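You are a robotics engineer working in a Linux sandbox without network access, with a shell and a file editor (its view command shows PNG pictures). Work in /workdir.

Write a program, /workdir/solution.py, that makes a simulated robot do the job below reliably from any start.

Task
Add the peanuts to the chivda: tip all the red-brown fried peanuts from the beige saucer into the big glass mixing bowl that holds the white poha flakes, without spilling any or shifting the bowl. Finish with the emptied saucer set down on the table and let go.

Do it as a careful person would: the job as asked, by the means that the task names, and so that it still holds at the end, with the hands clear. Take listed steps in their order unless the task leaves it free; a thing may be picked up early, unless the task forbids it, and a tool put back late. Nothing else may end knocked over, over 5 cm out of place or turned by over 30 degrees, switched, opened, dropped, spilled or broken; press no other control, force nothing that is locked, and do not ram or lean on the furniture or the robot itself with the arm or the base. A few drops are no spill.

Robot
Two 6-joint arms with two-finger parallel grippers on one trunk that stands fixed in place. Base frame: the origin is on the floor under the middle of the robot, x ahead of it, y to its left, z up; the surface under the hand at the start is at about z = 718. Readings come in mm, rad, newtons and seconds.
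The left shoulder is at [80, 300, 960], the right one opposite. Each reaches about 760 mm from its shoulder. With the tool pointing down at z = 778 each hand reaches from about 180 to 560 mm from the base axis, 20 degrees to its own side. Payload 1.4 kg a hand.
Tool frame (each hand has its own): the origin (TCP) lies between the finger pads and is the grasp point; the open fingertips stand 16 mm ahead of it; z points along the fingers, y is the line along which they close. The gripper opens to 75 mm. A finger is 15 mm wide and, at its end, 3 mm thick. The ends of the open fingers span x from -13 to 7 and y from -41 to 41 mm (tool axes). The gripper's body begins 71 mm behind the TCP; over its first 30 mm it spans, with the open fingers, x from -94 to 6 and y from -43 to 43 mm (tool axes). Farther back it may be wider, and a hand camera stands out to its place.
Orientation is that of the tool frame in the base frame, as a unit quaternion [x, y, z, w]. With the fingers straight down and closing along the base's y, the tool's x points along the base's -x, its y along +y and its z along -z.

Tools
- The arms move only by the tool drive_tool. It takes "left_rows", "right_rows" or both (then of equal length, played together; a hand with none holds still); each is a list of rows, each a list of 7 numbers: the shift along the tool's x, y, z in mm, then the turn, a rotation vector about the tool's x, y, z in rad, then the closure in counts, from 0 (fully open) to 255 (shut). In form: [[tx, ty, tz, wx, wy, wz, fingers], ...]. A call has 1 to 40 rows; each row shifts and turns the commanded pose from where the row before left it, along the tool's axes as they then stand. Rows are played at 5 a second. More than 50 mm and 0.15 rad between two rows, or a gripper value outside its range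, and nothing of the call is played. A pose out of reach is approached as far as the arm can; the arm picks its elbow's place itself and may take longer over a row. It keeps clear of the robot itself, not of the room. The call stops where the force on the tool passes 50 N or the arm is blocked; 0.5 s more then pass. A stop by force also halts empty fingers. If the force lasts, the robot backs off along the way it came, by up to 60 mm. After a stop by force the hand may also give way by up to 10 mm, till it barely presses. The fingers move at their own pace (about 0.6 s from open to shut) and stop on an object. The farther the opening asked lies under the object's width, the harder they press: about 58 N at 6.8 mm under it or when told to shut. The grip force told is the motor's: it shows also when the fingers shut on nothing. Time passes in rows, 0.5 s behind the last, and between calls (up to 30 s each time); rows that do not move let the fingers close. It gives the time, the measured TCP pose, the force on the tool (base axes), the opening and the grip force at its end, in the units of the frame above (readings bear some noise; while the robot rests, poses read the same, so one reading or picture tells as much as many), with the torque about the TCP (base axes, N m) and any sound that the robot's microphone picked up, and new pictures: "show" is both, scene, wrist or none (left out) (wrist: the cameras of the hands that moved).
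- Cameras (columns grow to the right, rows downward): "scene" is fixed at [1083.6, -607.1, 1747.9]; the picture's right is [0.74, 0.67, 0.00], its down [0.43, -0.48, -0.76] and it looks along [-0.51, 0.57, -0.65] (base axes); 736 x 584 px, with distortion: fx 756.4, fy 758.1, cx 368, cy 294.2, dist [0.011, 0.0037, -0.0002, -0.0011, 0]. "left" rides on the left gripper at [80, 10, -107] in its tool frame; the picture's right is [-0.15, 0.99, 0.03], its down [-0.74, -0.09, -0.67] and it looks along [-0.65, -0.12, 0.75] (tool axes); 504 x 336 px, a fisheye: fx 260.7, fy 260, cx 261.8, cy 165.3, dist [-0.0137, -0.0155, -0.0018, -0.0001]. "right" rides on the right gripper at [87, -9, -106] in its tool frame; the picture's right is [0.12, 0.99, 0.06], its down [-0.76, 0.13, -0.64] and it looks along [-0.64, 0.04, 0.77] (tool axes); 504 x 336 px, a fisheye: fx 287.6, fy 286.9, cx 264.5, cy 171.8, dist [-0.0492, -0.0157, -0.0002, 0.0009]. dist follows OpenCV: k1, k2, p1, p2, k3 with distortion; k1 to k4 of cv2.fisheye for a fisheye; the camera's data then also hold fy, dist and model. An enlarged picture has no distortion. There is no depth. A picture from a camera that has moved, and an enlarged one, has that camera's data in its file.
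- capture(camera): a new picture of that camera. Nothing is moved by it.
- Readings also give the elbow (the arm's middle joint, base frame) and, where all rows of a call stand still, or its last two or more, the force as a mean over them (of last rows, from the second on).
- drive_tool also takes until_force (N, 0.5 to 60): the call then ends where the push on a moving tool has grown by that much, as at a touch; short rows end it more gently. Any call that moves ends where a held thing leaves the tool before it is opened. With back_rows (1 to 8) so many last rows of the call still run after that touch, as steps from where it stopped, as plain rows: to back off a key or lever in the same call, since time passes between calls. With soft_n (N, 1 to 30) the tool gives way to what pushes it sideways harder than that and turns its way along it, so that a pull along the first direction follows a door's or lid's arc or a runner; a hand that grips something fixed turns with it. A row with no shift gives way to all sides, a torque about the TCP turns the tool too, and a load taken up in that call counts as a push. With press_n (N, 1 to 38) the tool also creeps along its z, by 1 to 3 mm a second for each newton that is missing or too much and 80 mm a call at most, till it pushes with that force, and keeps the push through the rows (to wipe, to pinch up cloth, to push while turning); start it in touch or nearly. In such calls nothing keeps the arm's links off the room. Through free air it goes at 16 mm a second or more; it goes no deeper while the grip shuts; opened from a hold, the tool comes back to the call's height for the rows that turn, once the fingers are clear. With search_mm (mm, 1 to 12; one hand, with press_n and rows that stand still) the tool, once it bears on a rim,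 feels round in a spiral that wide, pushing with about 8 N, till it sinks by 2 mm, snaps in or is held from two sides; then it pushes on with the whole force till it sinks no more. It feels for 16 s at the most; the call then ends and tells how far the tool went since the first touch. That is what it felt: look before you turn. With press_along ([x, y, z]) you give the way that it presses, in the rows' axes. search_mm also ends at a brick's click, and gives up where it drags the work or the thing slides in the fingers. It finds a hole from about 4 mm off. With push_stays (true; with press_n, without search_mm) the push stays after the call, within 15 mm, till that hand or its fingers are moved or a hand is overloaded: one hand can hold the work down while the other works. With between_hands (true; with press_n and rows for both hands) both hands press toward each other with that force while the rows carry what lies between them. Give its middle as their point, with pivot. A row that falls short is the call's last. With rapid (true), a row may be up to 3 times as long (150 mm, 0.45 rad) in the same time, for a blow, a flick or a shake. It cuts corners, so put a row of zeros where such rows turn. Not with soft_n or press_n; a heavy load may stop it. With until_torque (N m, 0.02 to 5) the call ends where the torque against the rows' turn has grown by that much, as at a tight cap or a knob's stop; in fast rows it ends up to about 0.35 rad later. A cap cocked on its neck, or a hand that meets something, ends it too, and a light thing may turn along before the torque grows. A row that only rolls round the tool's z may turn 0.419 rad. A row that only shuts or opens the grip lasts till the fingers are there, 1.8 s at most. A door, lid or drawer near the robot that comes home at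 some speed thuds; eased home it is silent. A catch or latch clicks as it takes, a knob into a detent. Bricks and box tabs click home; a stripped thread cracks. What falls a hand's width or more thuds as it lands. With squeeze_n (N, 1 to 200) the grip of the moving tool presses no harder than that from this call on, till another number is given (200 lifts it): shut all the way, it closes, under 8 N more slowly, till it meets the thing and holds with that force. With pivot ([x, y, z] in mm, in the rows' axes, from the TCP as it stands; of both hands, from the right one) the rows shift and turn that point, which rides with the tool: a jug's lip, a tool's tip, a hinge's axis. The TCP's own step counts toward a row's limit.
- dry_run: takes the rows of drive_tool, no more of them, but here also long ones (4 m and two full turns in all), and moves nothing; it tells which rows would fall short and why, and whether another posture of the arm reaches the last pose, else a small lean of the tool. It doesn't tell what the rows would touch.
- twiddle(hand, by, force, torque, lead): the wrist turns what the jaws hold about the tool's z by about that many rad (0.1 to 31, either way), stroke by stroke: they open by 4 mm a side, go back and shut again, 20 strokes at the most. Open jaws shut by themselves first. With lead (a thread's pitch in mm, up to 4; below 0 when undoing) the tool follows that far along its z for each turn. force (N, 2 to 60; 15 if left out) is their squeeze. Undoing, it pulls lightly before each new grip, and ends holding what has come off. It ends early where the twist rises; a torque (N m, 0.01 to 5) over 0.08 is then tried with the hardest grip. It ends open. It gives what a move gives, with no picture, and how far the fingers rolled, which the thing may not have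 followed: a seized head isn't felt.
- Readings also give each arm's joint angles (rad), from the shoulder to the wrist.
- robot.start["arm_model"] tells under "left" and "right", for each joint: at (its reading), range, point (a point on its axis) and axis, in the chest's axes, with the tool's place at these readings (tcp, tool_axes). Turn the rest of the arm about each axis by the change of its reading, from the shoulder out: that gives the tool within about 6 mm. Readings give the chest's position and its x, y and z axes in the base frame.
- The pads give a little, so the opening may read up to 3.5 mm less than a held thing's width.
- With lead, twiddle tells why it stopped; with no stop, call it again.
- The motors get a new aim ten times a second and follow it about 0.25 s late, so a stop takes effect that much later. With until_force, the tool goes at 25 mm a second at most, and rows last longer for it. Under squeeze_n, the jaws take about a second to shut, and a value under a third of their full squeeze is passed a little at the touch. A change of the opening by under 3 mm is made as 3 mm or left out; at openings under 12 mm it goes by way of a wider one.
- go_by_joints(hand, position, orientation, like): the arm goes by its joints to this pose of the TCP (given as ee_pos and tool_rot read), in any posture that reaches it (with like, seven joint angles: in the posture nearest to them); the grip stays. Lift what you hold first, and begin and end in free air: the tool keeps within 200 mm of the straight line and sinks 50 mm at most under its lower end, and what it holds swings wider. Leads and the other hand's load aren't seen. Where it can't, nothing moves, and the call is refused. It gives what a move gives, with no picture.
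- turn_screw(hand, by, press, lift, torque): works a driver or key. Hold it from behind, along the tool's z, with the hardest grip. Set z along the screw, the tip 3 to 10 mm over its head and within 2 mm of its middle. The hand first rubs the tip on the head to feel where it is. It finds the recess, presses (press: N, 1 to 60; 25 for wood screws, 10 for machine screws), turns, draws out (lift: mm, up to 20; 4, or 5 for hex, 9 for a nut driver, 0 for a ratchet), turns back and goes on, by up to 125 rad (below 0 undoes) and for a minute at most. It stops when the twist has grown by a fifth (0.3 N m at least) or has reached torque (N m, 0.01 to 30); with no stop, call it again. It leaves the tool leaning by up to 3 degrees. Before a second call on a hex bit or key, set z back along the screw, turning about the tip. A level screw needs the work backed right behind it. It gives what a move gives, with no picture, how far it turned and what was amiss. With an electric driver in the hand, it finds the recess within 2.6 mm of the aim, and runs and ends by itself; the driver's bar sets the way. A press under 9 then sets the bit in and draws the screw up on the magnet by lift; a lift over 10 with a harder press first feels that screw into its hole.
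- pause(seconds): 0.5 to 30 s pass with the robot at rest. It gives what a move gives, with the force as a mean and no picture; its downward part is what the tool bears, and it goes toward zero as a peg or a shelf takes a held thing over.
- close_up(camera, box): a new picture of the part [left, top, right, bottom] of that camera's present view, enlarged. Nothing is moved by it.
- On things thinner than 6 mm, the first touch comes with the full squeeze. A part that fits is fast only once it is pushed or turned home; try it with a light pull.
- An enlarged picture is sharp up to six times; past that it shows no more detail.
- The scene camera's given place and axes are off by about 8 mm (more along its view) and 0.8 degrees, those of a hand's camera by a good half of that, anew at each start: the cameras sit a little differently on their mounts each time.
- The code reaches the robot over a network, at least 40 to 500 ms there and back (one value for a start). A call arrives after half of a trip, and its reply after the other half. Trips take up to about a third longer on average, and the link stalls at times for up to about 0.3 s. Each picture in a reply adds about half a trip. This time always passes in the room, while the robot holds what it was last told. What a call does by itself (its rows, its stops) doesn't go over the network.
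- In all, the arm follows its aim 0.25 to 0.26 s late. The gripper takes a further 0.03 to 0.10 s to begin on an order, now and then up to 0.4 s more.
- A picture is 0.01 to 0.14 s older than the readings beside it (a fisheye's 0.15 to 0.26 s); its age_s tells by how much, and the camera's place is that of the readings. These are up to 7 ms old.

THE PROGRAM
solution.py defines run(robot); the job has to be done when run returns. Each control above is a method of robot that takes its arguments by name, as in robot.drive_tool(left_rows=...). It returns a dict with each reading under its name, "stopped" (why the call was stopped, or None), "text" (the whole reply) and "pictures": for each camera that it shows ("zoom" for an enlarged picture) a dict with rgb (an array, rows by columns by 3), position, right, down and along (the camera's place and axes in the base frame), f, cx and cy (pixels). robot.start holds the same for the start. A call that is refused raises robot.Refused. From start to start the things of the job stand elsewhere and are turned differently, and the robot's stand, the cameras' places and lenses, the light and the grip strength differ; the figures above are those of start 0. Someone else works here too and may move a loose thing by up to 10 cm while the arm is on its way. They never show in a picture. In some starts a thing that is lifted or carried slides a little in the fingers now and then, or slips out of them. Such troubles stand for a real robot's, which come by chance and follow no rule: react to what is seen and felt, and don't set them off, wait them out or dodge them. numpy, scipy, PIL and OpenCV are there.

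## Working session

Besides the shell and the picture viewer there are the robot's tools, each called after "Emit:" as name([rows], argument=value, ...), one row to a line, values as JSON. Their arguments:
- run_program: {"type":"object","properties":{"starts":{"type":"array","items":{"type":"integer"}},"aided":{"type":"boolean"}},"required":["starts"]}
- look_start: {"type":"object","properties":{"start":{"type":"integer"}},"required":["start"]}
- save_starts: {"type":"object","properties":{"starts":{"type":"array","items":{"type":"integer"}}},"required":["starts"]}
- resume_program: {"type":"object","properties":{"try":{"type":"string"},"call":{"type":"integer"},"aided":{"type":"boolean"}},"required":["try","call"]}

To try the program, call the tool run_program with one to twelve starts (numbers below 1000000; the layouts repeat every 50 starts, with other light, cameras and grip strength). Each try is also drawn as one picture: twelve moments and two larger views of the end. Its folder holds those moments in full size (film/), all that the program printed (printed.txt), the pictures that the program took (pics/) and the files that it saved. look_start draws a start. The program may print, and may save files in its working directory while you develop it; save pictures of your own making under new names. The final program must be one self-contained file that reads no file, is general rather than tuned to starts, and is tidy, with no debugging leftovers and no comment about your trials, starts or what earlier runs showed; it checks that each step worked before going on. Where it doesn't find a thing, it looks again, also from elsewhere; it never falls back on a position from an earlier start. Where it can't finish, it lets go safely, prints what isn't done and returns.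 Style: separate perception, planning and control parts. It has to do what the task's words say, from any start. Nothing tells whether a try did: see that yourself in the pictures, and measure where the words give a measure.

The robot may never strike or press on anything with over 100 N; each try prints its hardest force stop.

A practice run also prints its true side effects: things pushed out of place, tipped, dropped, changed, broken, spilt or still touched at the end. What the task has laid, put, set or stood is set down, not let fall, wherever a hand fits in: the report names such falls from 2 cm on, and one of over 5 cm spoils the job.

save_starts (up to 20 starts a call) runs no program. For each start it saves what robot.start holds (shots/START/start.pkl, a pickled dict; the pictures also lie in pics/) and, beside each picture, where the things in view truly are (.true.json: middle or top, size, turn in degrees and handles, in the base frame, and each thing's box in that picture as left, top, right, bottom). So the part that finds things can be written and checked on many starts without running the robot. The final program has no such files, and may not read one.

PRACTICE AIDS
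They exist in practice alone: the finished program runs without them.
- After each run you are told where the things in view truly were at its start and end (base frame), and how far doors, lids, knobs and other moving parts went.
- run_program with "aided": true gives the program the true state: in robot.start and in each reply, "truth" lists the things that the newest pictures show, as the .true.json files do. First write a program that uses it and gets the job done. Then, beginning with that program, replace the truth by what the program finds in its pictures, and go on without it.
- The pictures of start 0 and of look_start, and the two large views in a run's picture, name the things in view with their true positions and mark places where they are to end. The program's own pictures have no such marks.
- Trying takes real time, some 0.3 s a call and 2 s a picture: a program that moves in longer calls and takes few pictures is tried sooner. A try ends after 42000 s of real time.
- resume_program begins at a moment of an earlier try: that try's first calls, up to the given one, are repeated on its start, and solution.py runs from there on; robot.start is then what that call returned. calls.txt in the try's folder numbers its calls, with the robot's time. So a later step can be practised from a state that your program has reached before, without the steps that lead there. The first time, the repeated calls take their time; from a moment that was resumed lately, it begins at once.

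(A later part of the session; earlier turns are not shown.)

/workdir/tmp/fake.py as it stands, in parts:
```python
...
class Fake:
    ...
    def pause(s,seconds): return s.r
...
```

```bash
cd /workdir && ls runs | tail -30; ls runs/*082*326* 2>/dev/null; cat tmp/rp2.py; cat build.sh; cat dev/wrap.py
```

```text
071_start305
071_start307
071_start309
071_start314
072_start314
073_start307
074_start305
074_start309
074_start314
075_start314
076_start314
077_start314
078_start314
079_start235
080_start305
080_start309
081_start305
081_start309
082_start235
082_start237
082_start307
082_start31
082_start314
082_start320
082_start321
082_start322
082_start323
082_start324
082_start325
082_start326
calls.txt
film
film.png
log.pkl
pics
printed.txt
solution.py
# rp2.py RUN SQUEEZE CALLS...: a program that sets the squeeze and repeats these calls
import pickle,sys
log=pickle.load(open(f'/workdir/runs/{sys.argv[1]}/log.pkl','rb'));kws=[log[int(c)][1] for c in sys.argv[3:]];k=[k for k in kws[0] if 'rows' in k][0];h=k[:-5]
open('/workdir/solution.py','w').write(f'''def run(robot):
    r=robot.drive_tool({k}=[[0]*6+[255]],squeeze_n={sys.argv[2]},show='wrist');print(r['{h}_opening'],r['{h}_gripper_force'])
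    for kw in {kws!r}:
        r=robot.drive_tool(show='wrist',**kw);print(r['{h}_opening'],r['{h}_gripper_force'],r['stopped'],[(t['tilt'],t['centre']) for t in r['truth'] if 'peanuts' in t['name']])
        if r['stopped']: break
    robot.pause(seconds=1)
''')
#!/bin/bash
cd /workdir && cat src/a_head.py src/b_see.py src/c_belief.py src/d_plan.py src/e_control.py src/f_job.py > tmp/sol.py
cat tmp/sol.py dev/wrap.py > tmp/soldev.py
if [ "$1" = final ]; then cp tmp/sol.py solution.py; else cp tmp/soldev.py solution.py; fi
python3 -c "import ast;ast.parse(open('/workdir/solution.py').read())"


# ---------------- development wrapper ----------------
import pickle, traceback, time as _time
np.set_printoptions(suppress=True, precision=1, linewidth=220)
_SA, _BO = 'saucer of fried peanuts', 'glass mixing bowl'
_S = dict(truth={}, t=0, n=0)
class _Rec:
    def __init__(s, robot):
        s._r, s.start, s.Refused, s.log = robot, robot.start, robot.Refused, []
        s._note('start', {}, robot.start)
    def _note(s, name, kw, r):
        d = dict(r)
        d['pictures'] = {c: {k: v for k, v in p.items() if k != 'rgb'} for c, p in (r.get('pictures') or {}).items()}
        s.log.append((name, kw, d)); _S['n'] = len(s.log) - 1
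        for t in r.get('truth') or []: _S['truth'][t['name']] = t
        if 't' in r: _S['t'] = r['t']; _S['last'] = d
    def __getattr__(s, name):
        def call(**kw):
            r = getattr(s._r, name)(**kw); s._note(name, kw, r); return r
        return call
def _p(*a): print(f"[{_S['n']:3d} {_S['t']:5.1f}]", *a)
def _tr(name):
    t = _S['truth'].get(name)
    return None if t is None else (np.array([*t['centre'][:2], t['foot_top_z'][1]], float), t.get('tilt', 0), np.array(t['centre'], float))
def _patch():
    o_move, o_sees, o_hold, o_grip, o_abs, o_th, o_pa = Job.move, Job.sees, Job.check_hold, Arm.grip, Belief.fused, trace_rim, peanut_area
    def move(s, path, pace, **how):
        o_move(s, path, pace, **how); a = s.arm
        _p('move', a.hand[0], 'err', a.chain.pose(a.joints)[0] - a.chain.pose(path[-1])[0], 'dq', (a.joints - path[-1]) / DEG, 'q', (a.joints / DEG).round(), 'W %.2f' % a.model[-1], 'f', _S['last'][a.hand + '_contact_force'], 'op', a.opening)
    F = []
    def fused(s, kind, shot, g, drift):
        r = o_abs(s, kind, shot, g, drift); F.append('(%.2f %.2f d%d s%.1f)' % (g.share, g.clarity, drift, r[0])); return r
    def sees(s, kind, shot):
        F.clear(); T.clear(); ok = o_sees(s, kind, shot); t = _tr(_SA if kind == SAUCER else _BO); c = s.belief.circle(kind)
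        _p('sees', kind, shot.camera, ok, c.centre, 'r %.1f' % c.radius, '' if t is None else c.centre - t[0], ' '.join(F[:4]) or T[:1]); return ok
    T = []
    def trace(*a):
        g = o_th(*a); T.append('%.2f/%.2f' % (g.share, g.clarity)); return g
    def check_hold(s, *a):
        r = o_hold(s, *a); u = usual_hold(s.side, s.saucer.radius); t = _tr(_SA); c, R = s.held
        tcp = ([-PAD, 0, 0] - s.hold.centre) @ s.hold.rot; tcp[0] = -norm(tcp[:2])
        _p('hold', 'bite', np.array([(tcp[0] + s.saucer.radius) * .71 - tcp[2] * .71, (tcp[0] + s.saucer.radius) * .71 + tcp[2] * .71]), 'cx %.1f' % s.hold.centre[0], 'rot', rotvec_of(s.hold.rot @ u.rot.T) / DEG, 'op', s.arm.opening, 'tilt %.1f' % (np.arccos(R[2, 2]) / DEG),
           '' if t is None else f'true {t[1]} err {c - .19 * s.saucer.radius * R[:, 2] - t[2]}', lipinfo(s, t, R)); return r
    def lipinfo(s, t, R):
        b = _tr(_BO)
        if t is None or b is None or not s.tipping: return ''
        r = s.saucer.radius; n = R[:, 2]; c = t[2] + .19 * r * n; d = unit(n * [1, 1, 0]); down = unit(-UP + n * n[2])
        bowl = Circle(b[0] - 3 * UP, UP, s.bowl.radius); lip = c + r * down - bowl.centre
        balls = placed(s.tool, HAND_BALLS[:, :3]) + c - s.held[0]
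        return 'lip %s gap %.0f hand %.0f' % (np.array([lip @ d, lip @ np.cross(UP, d), lip[2]]).round(), bowl_gap(placed((c, R), saucer_shell(r, 48)), bowl).min(), (bowl_gap(balls, bowl) - HAND_BALLS[:, 3]).min())
    def grip(s, o, **k):
        o_grip(s, o, **k); _p('grip', o, s.opening, _S['last'][s.hand + '_gripper_force'])
    o_seat = plan_seat
    def ps(a, o):
        r = o_seat(a, o); t = _S['truth'].get(_SA)
        _p('seat', o[-1], 'step %.1f' % (r / DEG), 'off %.1f' % ((a[-1] / DEG - t['yaw']) % 22.5 - 11.25) if t else ''); return r
    globals()['plan_seat'] = ps
    def pa(*a):
        r = o_pa(*a); _p('peanut area', r); return r
    Job.move, Job.sees, Job.check_hold, Arm.grip, Belief.fused = move, sees, check_hold, grip, fused
    globals()['trace_rim'] = trace; globals()['peanut_area'] = pa
    for name in ('survey', 'prepare', 'approach', 'line_up', 'level', 'put_back', 'let_go', 'check_result'):
        def mk(o, name):
            def f(s, *a):
                _p('==', name, s.arm.hand, s.side, 'zero', s.belief.x[s.belief.at[s.arm.hand, 'zero']] / DEG, 'cam', s.belief.x[s.belief.at[s.arm.hand, 'camera']][:3], 'F', s.arm.model[:6] / DEG * 10); return o(s, *a)
            return f
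        if hasattr(Job, name): setattr(Job, name, mk(getattr(Job, name), name))
_patch()
_run = run
def run(robot):
    _S.update(truth={}, t=0, n=0)
    rec = _Rec(robot)
    try: _run(rec)
    except Exception: print(traceback.format_exc())
    if not (type(robot).__name__ == 'Replay'): pickle.dump(rec.log, open('log.pkl', 'wb'))
    print(' ' * 3000 * (not (type(robot).__name__ == 'Replay')) + 'end', _S['t'])
```

```bash
cd /workdir && grep -v " move " runs/082_start326/printed.txt | cut -c1-200 | head -90
```

```text
[  0   0.0] == prepare left 1 zero [0. 0. 0. 0. 0. 0.] cam [0. 0. 0.] F [0. 0. 0. 0. 0. 0.]
[  0   0.0] == survey left 1 zero [0. 0. 0. 0. 0. 0.] cam [0. 0. 0.] F [0. 0. 0. 0. 0. 0.]
[  1   0.0] sees bowl scene True [752.8 135.8 934.5] r 89.1  (1.00 1.00 d60 s3.7)
[  1   0.0] sees saucer scene True [390.4 -37.8 846.7] r 73.5  (1.00 1.00 d60 s4.1)
[  4   7.5] sees bowl scene True [755.1 139.4 932.6] r 88.8  (1.00 1.00 d0 s2.9) (1.00 1.00 d60 s2.8)
[  4   7.5] sees saucer scene True [392.4 -37.4 846.9] r 73.4  (1.00 1.00 d0 s2.7) (1.00 1.00 d60 s2.7)
[  7  13.6] sees bowl left True [753.6 137.1 928.1] r 89.2  (1.00 1.00 d0 s0.4) (1.00 1.00 d60 s0.2)
[  9  18.0] sees saucer left True [386.3 -51.6 838.6] r 74.4  (1.00 1.00 d0 s2.8) (1.00 1.00 d60 s2.4)
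[  9  18.0] == approach left 1 zero [-0.1  0.2  0.4  1.3 -1.2 -0.6] cam [ 2.3  1.4 -0.5] F [-1.  -2.9  1.6 -1.7 -2.9 -0.7]
[ 10  20.2] grip 15.0 15.1 0.0
[ 13  27.2] sees saucer left True [387.1 -52.3 834. ] r 74.6  (0.92 1.00 d0 s3.7) (0.92 1.00 d60 s2.8)
[ 15  31.6] sees saucer left True [387.7 -51.6 835.5] r 74.3  (0.86 1.00 d0 s1.3) (0.86 1.00 d60 s0.8)
[ 17  33.4] sees saucer left True [387.7 -51.3 835.7] r 74.3  (0.87 1.00 d0 s0.7) (0.87 1.00 d60 s0.5)
[ 19  35.2] sees saucer left True [387.8 -51.4 835.5] r 74.3  (0.88 1.00 d0 s0.2) (0.88 1.00 d60 s0.1)
[ 21  38.2] sees saucer left True [388.1 -51.  836.1] r 74.2  (0.86 1.00 d0 s0.2) (0.86 1.00 d60 s0.1)
[ 22  40.7] grip 0.0 5.5 7.8
[ 23  41.8] grip 0.0 5.2 30.5
[ 23  41.8] seat 5.2 step -7.5 
[ 24  43.0] grip 15.0 15.1 0.0
[ 25  43.0] sees saucer left True [388.3 -52.8 836.3] r 74.2  (0.85 1.00 d0 s0.7) (0.85 1.00 d60 s0.2)
[ 27  45.8] sees saucer left True [388.6 -51.9 837.1] r 74.0  (0.84 1.00 d0 s0.8) (0.84 1.00 d60 s0.3)
[ 29  47.7] sees saucer left True [388.6 -51.7 837.2] r 74.0  (0.85 1.00 d0 s0.0) (0.85 1.00 d60 s0.0)
[ 30  50.2] grip 0.0 5.2 7.6
[ 31  51.2] grip 0.0 4.9 30.9
[ 31  51.2] seat 4.9 step -6.0 
[ 32  52.3] grip 15.0 14.8 0.0
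[ 33  52.3] sees saucer left True [388.  -51.8 837.3] r 74.0  (0.83 0.98 d0 s0.0) (0.83 0.98 d60 s-0.0)
[ 35  54.9] sees saucer left True [388.  -51.6 837.5] r 74.0  (0.85 1.00 d0 s0.1) (0.85 1.00 d60 s0.1)
[ 36  56.7] grip 0.0 6.4 4.9
[ 37  58.3] grip 0.0 5.5 32.4
[ 37  58.3] seat 5.5 step 9.4 
[ 38  59.6] grip 15.0 15.7 0.2
[ 39  59.6] sees saucer left True [387.4 -51.9 837.5] r 74.0  (0.82 0.97 d0 s0.1) (0.82 0.97 d60 s0.0)
[ 41  62.6] sees saucer left True [386.9 -52.1 837.4] r 74.0  (0.85 1.00 d0 s0.8) (0.85 1.00 d60 s0.0)
[ 43  64.5] sees saucer left True [386.8 -52.2 837.5] r 74.0  (0.80 1.00 d0 s0.2) (0.80 1.00 d60 s0.0)
[ 45  66.2] sees saucer left True [386.8 -52.1 837.5] r 74.0  (0.85 1.00 d0 s0.0) (0.85 1.00 d60 s0.0)
[ 46  68.8] grip 0.0 4.6 7.6
[ 47  69.9] grip 0.0 4.3 31.0
[ 47  69.9] seat 4.3 step 0.0 
[ 48  69.9] hold bite [8.5 2.7] cx -5.5 rot [-2.6  1.   1. ] op 4.3 tilt 2.8  
[ 51  75.3] hold bite [8.5 2.7] cx -5.5 rot [-2.6  1.   1. ] op 4.3 tilt 0.3  
[ 51  75.3] == line_up left 1 zero [ 0.1  1.  -0.3  1.9 -1.1 -0.2] cam [ 2.5  1.8 -0.3] F [-1.3 -1.7  1.3  0.6  0.3 -0.4]
[ 53  83.6] hold bite [6.5 2.6] cx -7.2 rot [-2.   1.1  1.1] op 4.3 tilt 0.2  
[ 53  83.6] sees bowl left True [753.9 133.8 923.3] r 89.5  (0.38 0.98 d0 s4.1) (0.38 0.98 d60 s3.9)
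[ 55  87.0] hold bite [6.7 2.8] cx -7.2 rot [-2.   1.1  1.1] op 4.3 tilt 19.6  
[ 55  87.0] sees bowl left True [754.  133.4 923. ] r 89.7  (0.34 1.00 d0 s0.9) (0.34 1.00 d60 s0.4)
[ 57  90.4] hold bite [6.8 2.9] cx -7.2 rot [-2.   1.1  1.1] op 4.3 tilt 39.8  
[ 57  90.4] sees bowl left True [753.8 133.8 923.1] r 89.6  (0.34 1.00 d0 s0.5) (0.34 1.00 d60 s0.5)
[ 59  92.4] hold bite [6.7 2.8] cx -7.2 rot [-2.   1.1  1.1] op 4.3 tilt 40.0  
[ 61  97.5] hold bite [6.7 2.8] cx -7.2 rot [-2.   1.1  1.1] op 4.3 tilt 59.8  
[ 63 101.6] hold bite [6.7 2.8] cx -7.2 rot [-2.   1.1  1.1] op 4.3 tilt 74.8  
[ 65 106.3] hold bite [6.7 2.8] cx -7.2 rot [-2.   1.1  1.1] op 4.3 tilt 90.2  
[ 67 111.0] hold bite [6.7 2.8] cx -7.2 rot [-2.   1.1  1.1] op 4.1 tilt 105.3  
[ 69 115.4] hold bite [6.7 2.8] cx -7.2 rot [-2.   1.1  1.1] op 4.1 tilt 119.9  
[ 71 122.4] == level left 1 zero [-0.1  1.  -0.2  2.2 -1.2 -0.7] cam [ 2.6  1.7 -0.2] F [ 0.2  0.6  3.6  1.2  1.7 -1.8]
[ 73 130.6] hold bite [6.7 2.8] cx -7.2 rot [-2.   1.1  1.1] op 4.1 tilt 0.4  
[ 73 130.6] peanut area 0.0
[ 73 130.6] == put_back left 1 zero [-0.1  1.  -0.2  2.2 -1.2 -0.7] cam [ 2.6  1.7 -0.2] F [0.2 1.1 1.2 4.3 1.1 0.1]
[ 73 130.6] == level left 1 zero [-0.1  1.  -0.2  2.2 -1.2 -0.7] cam [ 2.6  1.7 -0.2] F [0.2 1.1 1.2 4.3 1.1 0.1]
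[ 75 139.0] hold bite [6.9 2.8] cx -5.7 rot [-2.4  1.   1. ] op 4.1 tilt 0.7  
[ 77 144.5] == let_go left 1 zero [-0.1  1.  -0.2  2.2 -1.2 -0.7] cam [ 2.6  1.7 -0.2] F [ 0.3  0.   2.2  4.5  1.6 -0.4]
[ 78 146.2] grip 15.0 15.1 0.0
[ 81 154.4] grip 75.0 74.5 0.1
[ 81 154.4] == check_result left 1 zero [-0.1  1.  -0.2  2.2 -1.2 -0.7] cam [ 2.6  1.7 -0.2] F [-0.4 -2.9  0.2  4.2  1.6 -0.5]
[ 84 161.2] sees saucer left True [388.4 -49.5 836.4] r 74.2  (0.99 1.00 d0 s0.2) (0.99 1.00 d60 s0.2)
[ 84 161.2] peanut area 0.0
Done: the saucer was tipped out over the bowl and stands empty on the table.
                                                                                                                                                                                                        
```

```bash
cd /workdir && cat > solution.py <<'E'
def run(robot):
    robot.pause(seconds=1)
E
head -5 runs/082_start326/calls.txt | cut -c1-200
```

```text
1 0.1 s capture
2 4.8 s drive_tool
3 7.5 s drive_tool
4 7.6 s capture
5 10.5 s drive_tool
```

Emit:
resume_program(try="082_start326", call=48)

```text
start 326: the program ran to its end; ended at 72 s after 1 calls; force stops 0; side effects: spilled 1 ml, and the words allow no drop; peanut plate is still touched; picture: runs/083_start326/film.png
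truly, at the start (base frame, mm): saucer of fried peanuts middle [391.0, -52.0, 828.0], turned 135.0 degrees; glass mixing bowl middle [757.0, 130.0, 884.0], turned -22.0 degrees; saucer of chana dal middle [563.0, 430.0, 825.0], turned -109.0 degrees; spoon middle [641.0, -329.0, 823.0], turned 41.0 degrees; teaspoon middle [681.0, -405.0, 821.0], turned 13.0 degrees; steel snack bowl middle [556.0, 603.0, 835.0], turned -121.0 degrees; flowered plate middle [711.0, -141.0, 825.0], turned -56.0 degrees; round wooden board middle [727.0, 146.0, 827.0], turned -84.0 degrees; openwork place mat middle [749.0, 152.0, 814.0], turned -84.0 degrees; steel snack bowl middle [676.0, 571.0, 835.0], turned -64.0 degrees; napkin middle [710.0, -535.0, 815.0], its own corners [[594.0, -442.0, 814.0], [595.0, -449.0, 815.0], [602.0, -446.0, 816.0], [605.0, -443.0, 817.0]], 26% lying open; kitchen scale tare button middle [499.0, 705.0, 833.0], slid to -0.0 (shut 0.0, open 2.0); artificial fir tree middle [834.0, 324.0, 899.0], turned -84.0 degrees
truly, at the end (base frame, mm): saucer of fried peanuts middle [389.0, -54.0, 829.0], turned 132.0 degrees; glass mixing bowl middle [757.0, 130.0, 884.0], turned -22.0 degrees; flowered plate middle [711.0, -141.0, 825.0], turned -56.0 degrees; round wooden board middle [727.0, 146.0, 827.0], turned -84.0 degrees; spoon middle [641.0, -329.0, 823.0], turned 41.0 degrees; openwork place mat middle [749.0, 152.0, 814.0], turned -84.0 degrees
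truly, parts that move: kitchen scale tare button slides from 0 (shut) to 2 (open) mm: -0 at the start, -0 to -0 on the way, -0 at the end
```

Emit:
resume_program(try="082_start326", call=55)

```text
start 326: the program ran to its end; ended at 89 s after 1 calls; force stops 0; side effects: spilled 1 ml, and the words allow no drop; peanut plate is still touched; picture: runs/084_start326/film.png
truly, at the start (base frame, mm): saucer of fried peanuts middle [391.0, -52.0, 828.0], turned 135.0 degrees; glass mixing bowl middle [757.0, 130.0, 884.0], turned -22.0 degrees; saucer of chana dal middle [563.0, 430.0, 825.0], turned -109.0 degrees; spoon middle [641.0, -329.0, 823.0], turned 41.0 degrees; teaspoon middle [681.0, -405.0, 821.0], turned 13.0 degrees; steel snack bowl middle [556.0, 603.0, 835.0], turned -121.0 degrees; flowered plate middle [711.0, -141.0, 825.0], turned -56.0 degrees; round wooden board middle [727.0, 146.0, 827.0], turned -84.0 degrees; openwork place mat middle [749.0, 152.0, 814.0], turned -84.0 degrees; steel snack bowl middle [676.0, 571.0, 835.0], turned -64.0 degrees; napkin middle [710.0, -535.0, 815.0], its own corners [[594.0, -442.0, 814.0], [595.0, -449.0, 815.0], [602.0, -446.0, 816.0], [605.0, -443.0, 817.0]], 26% lying open; kitchen scale tare button middle [499.0, 705.0, 833.0], slid to -0.0 (shut 0.0, open 2.0); artificial fir tree middle [834.0, 324.0, 899.0], turned -84.0 degrees
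truly, at the end (base frame, mm): saucer of fried peanuts middle [721.0, 76.0, 985.0], turned 149.0 degrees; glass mixing bowl middle [757.0, 130.0, 884.0], turned -22.0 degrees; round wooden board middle [727.0, 146.0, 827.0], turned -84.0 degrees; openwork place mat middle [749.0, 152.0, 814.0], turned -84.0 degrees; artificial spider plant middle [865.0, -57.0, 912.0], turned -84.0 degrees; flowered plate middle [711.0, -141.0, 825.0], turned -56.0 degrees; artificial fir tree middle [834.0, 324.0, 899.0], turned -84.0 degrees; artificial parsley plant middle [935.0, 25.0, 894.0], turned -84.0 degrees; mosaic lantern middle [949.0, 143.0, 914.0], turned -84.0 degrees; artificial boxwood plant middle [927.0, 269.0, 894.0], turned -84.0 degrees; saucer of chana dal middle [563.0, 430.0, 825.0], turned -109.0 degrees; chilli cup middle [850.0, -239.0, 825.0], turned -128.0 degrees; plastic rosebud middle [1064.0, 189.0, 865.0], turned -144.0 degrees; spoon middle [641.0, -329.0, 823.0], turned 41.0 degrees; cut glass beaker middle [1091.0, 44.0, 895.0], turned -84.0 degrees
truly, parts that move: kitchen scale tare button slides from 0 (shut) to 2 (open) mm: -0 at the start, -0 to -0 on the way, -0 at the end
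```

Emit:
resume_program(try="082_start326", call=73)

```text
start 326: the program ran to its end; ended at 133 s after 1 calls; force stops 0; side effects: spilled 1 ml, and the words allow no drop; peanut plate is still touched; picture: runs/085_start326/film.png
truly, at the start (base frame, mm): saucer of fried peanuts middle [391.0, -52.0, 828.0], turned 135.0 degrees; glass mixing bowl middle [757.0, 130.0, 884.0], turned -22.0 degrees; saucer of chana dal middle [563.0, 430.0, 825.0], turned -109.0 degrees; spoon middle [641.0, -329.0, 823.0], turned 41.0 degrees; teaspoon middle [681.0, -405.0, 821.0], turned 13.0 degrees; steel snack bowl middle [556.0, 603.0, 835.0], turned -121.0 degrees; flowered plate middle [711.0, -141.0, 825.0], turned -56.0 degrees; round wooden board middle [727.0, 146.0, 827.0], turned -84.0 degrees; openwork place mat middle [749.0, 152.0, 814.0], turned -84.0 degrees; steel snack bowl middle [676.0, 571.0, 835.0], turned -64.0 degrees; napkin middle [710.0, -535.0, 815.0], its own corners [[594.0, -442.0, 814.0], [595.0, -449.0, 815.0], [602.0, -446.0, 816.0], [605.0, -443.0, 817.0]], 26% lying open; kitchen scale tare button middle [499.0, 705.0, 833.0], slid to -0.0 (shut 0.0, open 2.0); artificial fir tree middle [834.0, 324.0, 899.0], turned -84.0 degrees
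truly, at the end (base frame, mm): saucer of fried peanuts middle [731.0, 97.0, 975.0], turned 149.0 degrees; glass mixing bowl middle [757.0, 130.0, 884.0], turned -22.0 degrees; round wooden board middle [727.0, 146.0, 827.0], turned -84.0 degrees; openwork place mat middle [749.0, 152.0, 814.0], turned -84.0 degrees; artificial spider plant middle [865.0, -57.0, 912.0], turned -84.0 degrees; artificial fir tree middle [834.0, 324.0, 899.0], turned -84.0 degrees; mosaic lantern middle [949.0, 143.0, 914.0], turned -84.0 degrees; artificial parsley plant middle [935.0, 25.0, 894.0], turned -84.0 degrees; flowered plate middle [711.0, -141.0, 825.0], turned -56.0 degrees; artificial boxwood plant middle [927.0, 269.0, 894.0], turned -84.0 degrees; saucer of chana dal middle [563.0, 430.0, 825.0], turned -109.0 degrees; plastic rosebud middle [1064.0, 189.0, 865.0], turned -144.0 degrees; spoon middle [641.0, -329.0, 823.0], turned 41.0 degrees; plastic rosebud middle [1077.0, 227.0, 866.0], turned 106.0 degrees; chilli cup middle [850.0, -239.0, 825.0], turned -128.0 degrees; cut glass beaker middle [1091.0, 44.0, 895.0], turned -84.0 degrees
truly, parts that move: kitchen scale tare button slides from 0 (shut) to 2 (open) mm: -0 at the start, -0 to -0 on the way, -0 at the end
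```

Emit:
resume_program(try="082_start326", call=21)

```text
start 326: the program ran to its end; ended at 40 s after 1 calls; force stops 0; side effects: none; picture: runs/086_start326/film.png
truly, at the start (base frame, mm): saucer of fried peanuts middle [391.0, -52.0, 828.0], turned 135.0 degrees; glass mixing bowl middle [757.0, 130.0, 884.0], turned -22.0 degrees; saucer of chana dal middle [563.0, 430.0, 825.0], turned -109.0 degrees; spoon middle [641.0, -329.0, 823.0], turned 41.0 degrees; teaspoon middle [681.0, -405.0, 821.0], turned 13.0 degrees; steel snack bowl middle [556.0, 603.0, 835.0], turned -121.0 degrees; flowered plate middle [711.0, -141.0, 825.0], turned -56.0 degrees; round wooden board middle [727.0, 146.0, 827.0], turned -84.0 degrees; openwork place mat middle [749.0, 152.0, 814.0], turned -84.0 degrees; steel snack bowl middle [676.0, 571.0, 835.0], turned -64.0 degrees; napkin middle [710.0, -535.0, 815.0], its own corners [[594.0, -442.0, 814.0], [595.0, -449.0, 815.0], [602.0, -446.0, 816.0], [605.0, -443.0, 817.0]], 26% lying open; kitchen scale tare button middle [499.0, 705.0, 833.0], slid to -0.0 (shut 0.0, open 2.0); artificial fir tree middle [834.0, 324.0, 899.0], turned -84.0 degrees
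truly, at the end (base frame, mm): saucer of fried peanuts middle [391.0, -52.0, 828.0], turned 135.0 degrees; glass mixing bowl middle [757.0, 130.0, 884.0], turned -22.0 degrees; flowered plate middle [711.0, -141.0, 825.0], turned -56.0 degrees; round wooden board middle [727.0, 146.0, 827.0], turned -84.0 degrees; spoon middle [641.0, -329.0, 823.0], turned 41.0 degrees; openwork place mat middle [749.0, 152.0, 814.0], turned -84.0 degrees
truly, parts that move: kitchen scale tare button slides from 0 (shut) to 2 (open) mm: -0 at the start, -0 to -0 on the way, -0 at the end
```

Emit:
resume_program(try="082_start326", call=31)

```text
start 326: the program ran to its end; ended at 53 s after 1 calls; force stops 0; side effects: spilled 1 ml, and the words allow no drop; peanut plate is still touched; picture: runs/087_start326/film.png
truly, at the start (base frame, mm): saucer of fried peanuts middle [391.0, -52.0, 828.0], turned 135.0 degrees; glass mixing bowl middle [757.0, 130.0, 884.0], turned -22.0 degrees; saucer of chana dal middle [563.0, 430.0, 825.0], turned -109.0 degrees; spoon middle [641.0, -329.0, 823.0], turned 41.0 degrees; teaspoon middle [681.0, -405.0, 821.0], turned 13.0 degrees; steel snack bowl middle [556.0, 603.0, 835.0], turned -121.0 degrees; flowered plate middle [711.0, -141.0, 825.0], turned -56.0 degrees; round wooden board middle [727.0, 146.0, 827.0], turned -84.0 degrees; openwork place mat middle [749.0, 152.0, 814.0], turned -84.0 degrees; steel snack bowl middle [676.0, 571.0, 835.0], turned -64.0 degrees; napkin middle [710.0, -535.0, 815.0], its own corners [[594.0, -442.0, 814.0], [595.0, -449.0, 815.0], [602.0, -446.0, 816.0], [605.0, -443.0, 817.0]], 26% lying open; kitchen scale tare button middle [499.0, 705.0, 833.0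], slid to -0.0 (shut 0.0, open 2.0); artificial fir tree middle [834.0, 324.0, 899.0], turned -84.0 degrees
truly, at the end (base frame, mm): saucer of fried peanuts middle [390.0, -54.0, 829.0], turned 133.0 degrees; glass mixing bowl middle [757.0, 130.0, 884.0], turned -22.0 degrees; flowered plate middle [711.0, -141.0, 825.0], turned -56.0 degrees; round wooden board middle [727.0, 146.0, 827.0], turned -84.0 degrees; spoon middle [641.0, -329.0, 823.0], turned 41.0 degrees; openwork place mat middle [749.0, 152.0, 814.0], turned -84.0 degrees
truly, parts that move: kitchen scale tare button slides from 0 (shut) to 2 (open) mm: -0 at the start, -0 to -0 on the way, -0 at the end
```

```bash
cd /workdir && cat tmp/pc2.py; python3 tmp/pc2.py 3 1 082_start326:21 082_start326:25 082_start326:29 082_start326:35 082_start326:39 082_start326:48
```

```text
# pc2.py NCOL SCALE run:call ...
import glob,cv2,numpy as np,sys
nc=int(sys.argv[1]);s=float(sys.argv[2]);t=[]
for a in sys.argv[3:]:
    r,n=a.split(':');d='/workdir/runs/'+r;calls=open(d+'/calls.txt').readlines()
    p=[f for f in sorted(glob.glob(d+'/pics/*.png')) if '/000_' not in f]
    f=p[sum('capture' in l for l in calls[:int(n)])-1]
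    t.append(cv2.putText(cv2.resize((255*(cv2.imread(f)/255)**.75).astype(np.uint8),(int(504*s),int(336*s)),interpolation=cv2.INTER_CUBIC),r[9:]+' c'+n,(2,14),0,.5,(0,255,255)))
t+=[t[0]*0]*(-len(t)%nc)
cv2.imwrite('/workdir/tmp/m0.png',np.vstack([np.hstack(t[i:i+nc]) for i in range(0,len(t),nc)]))
```

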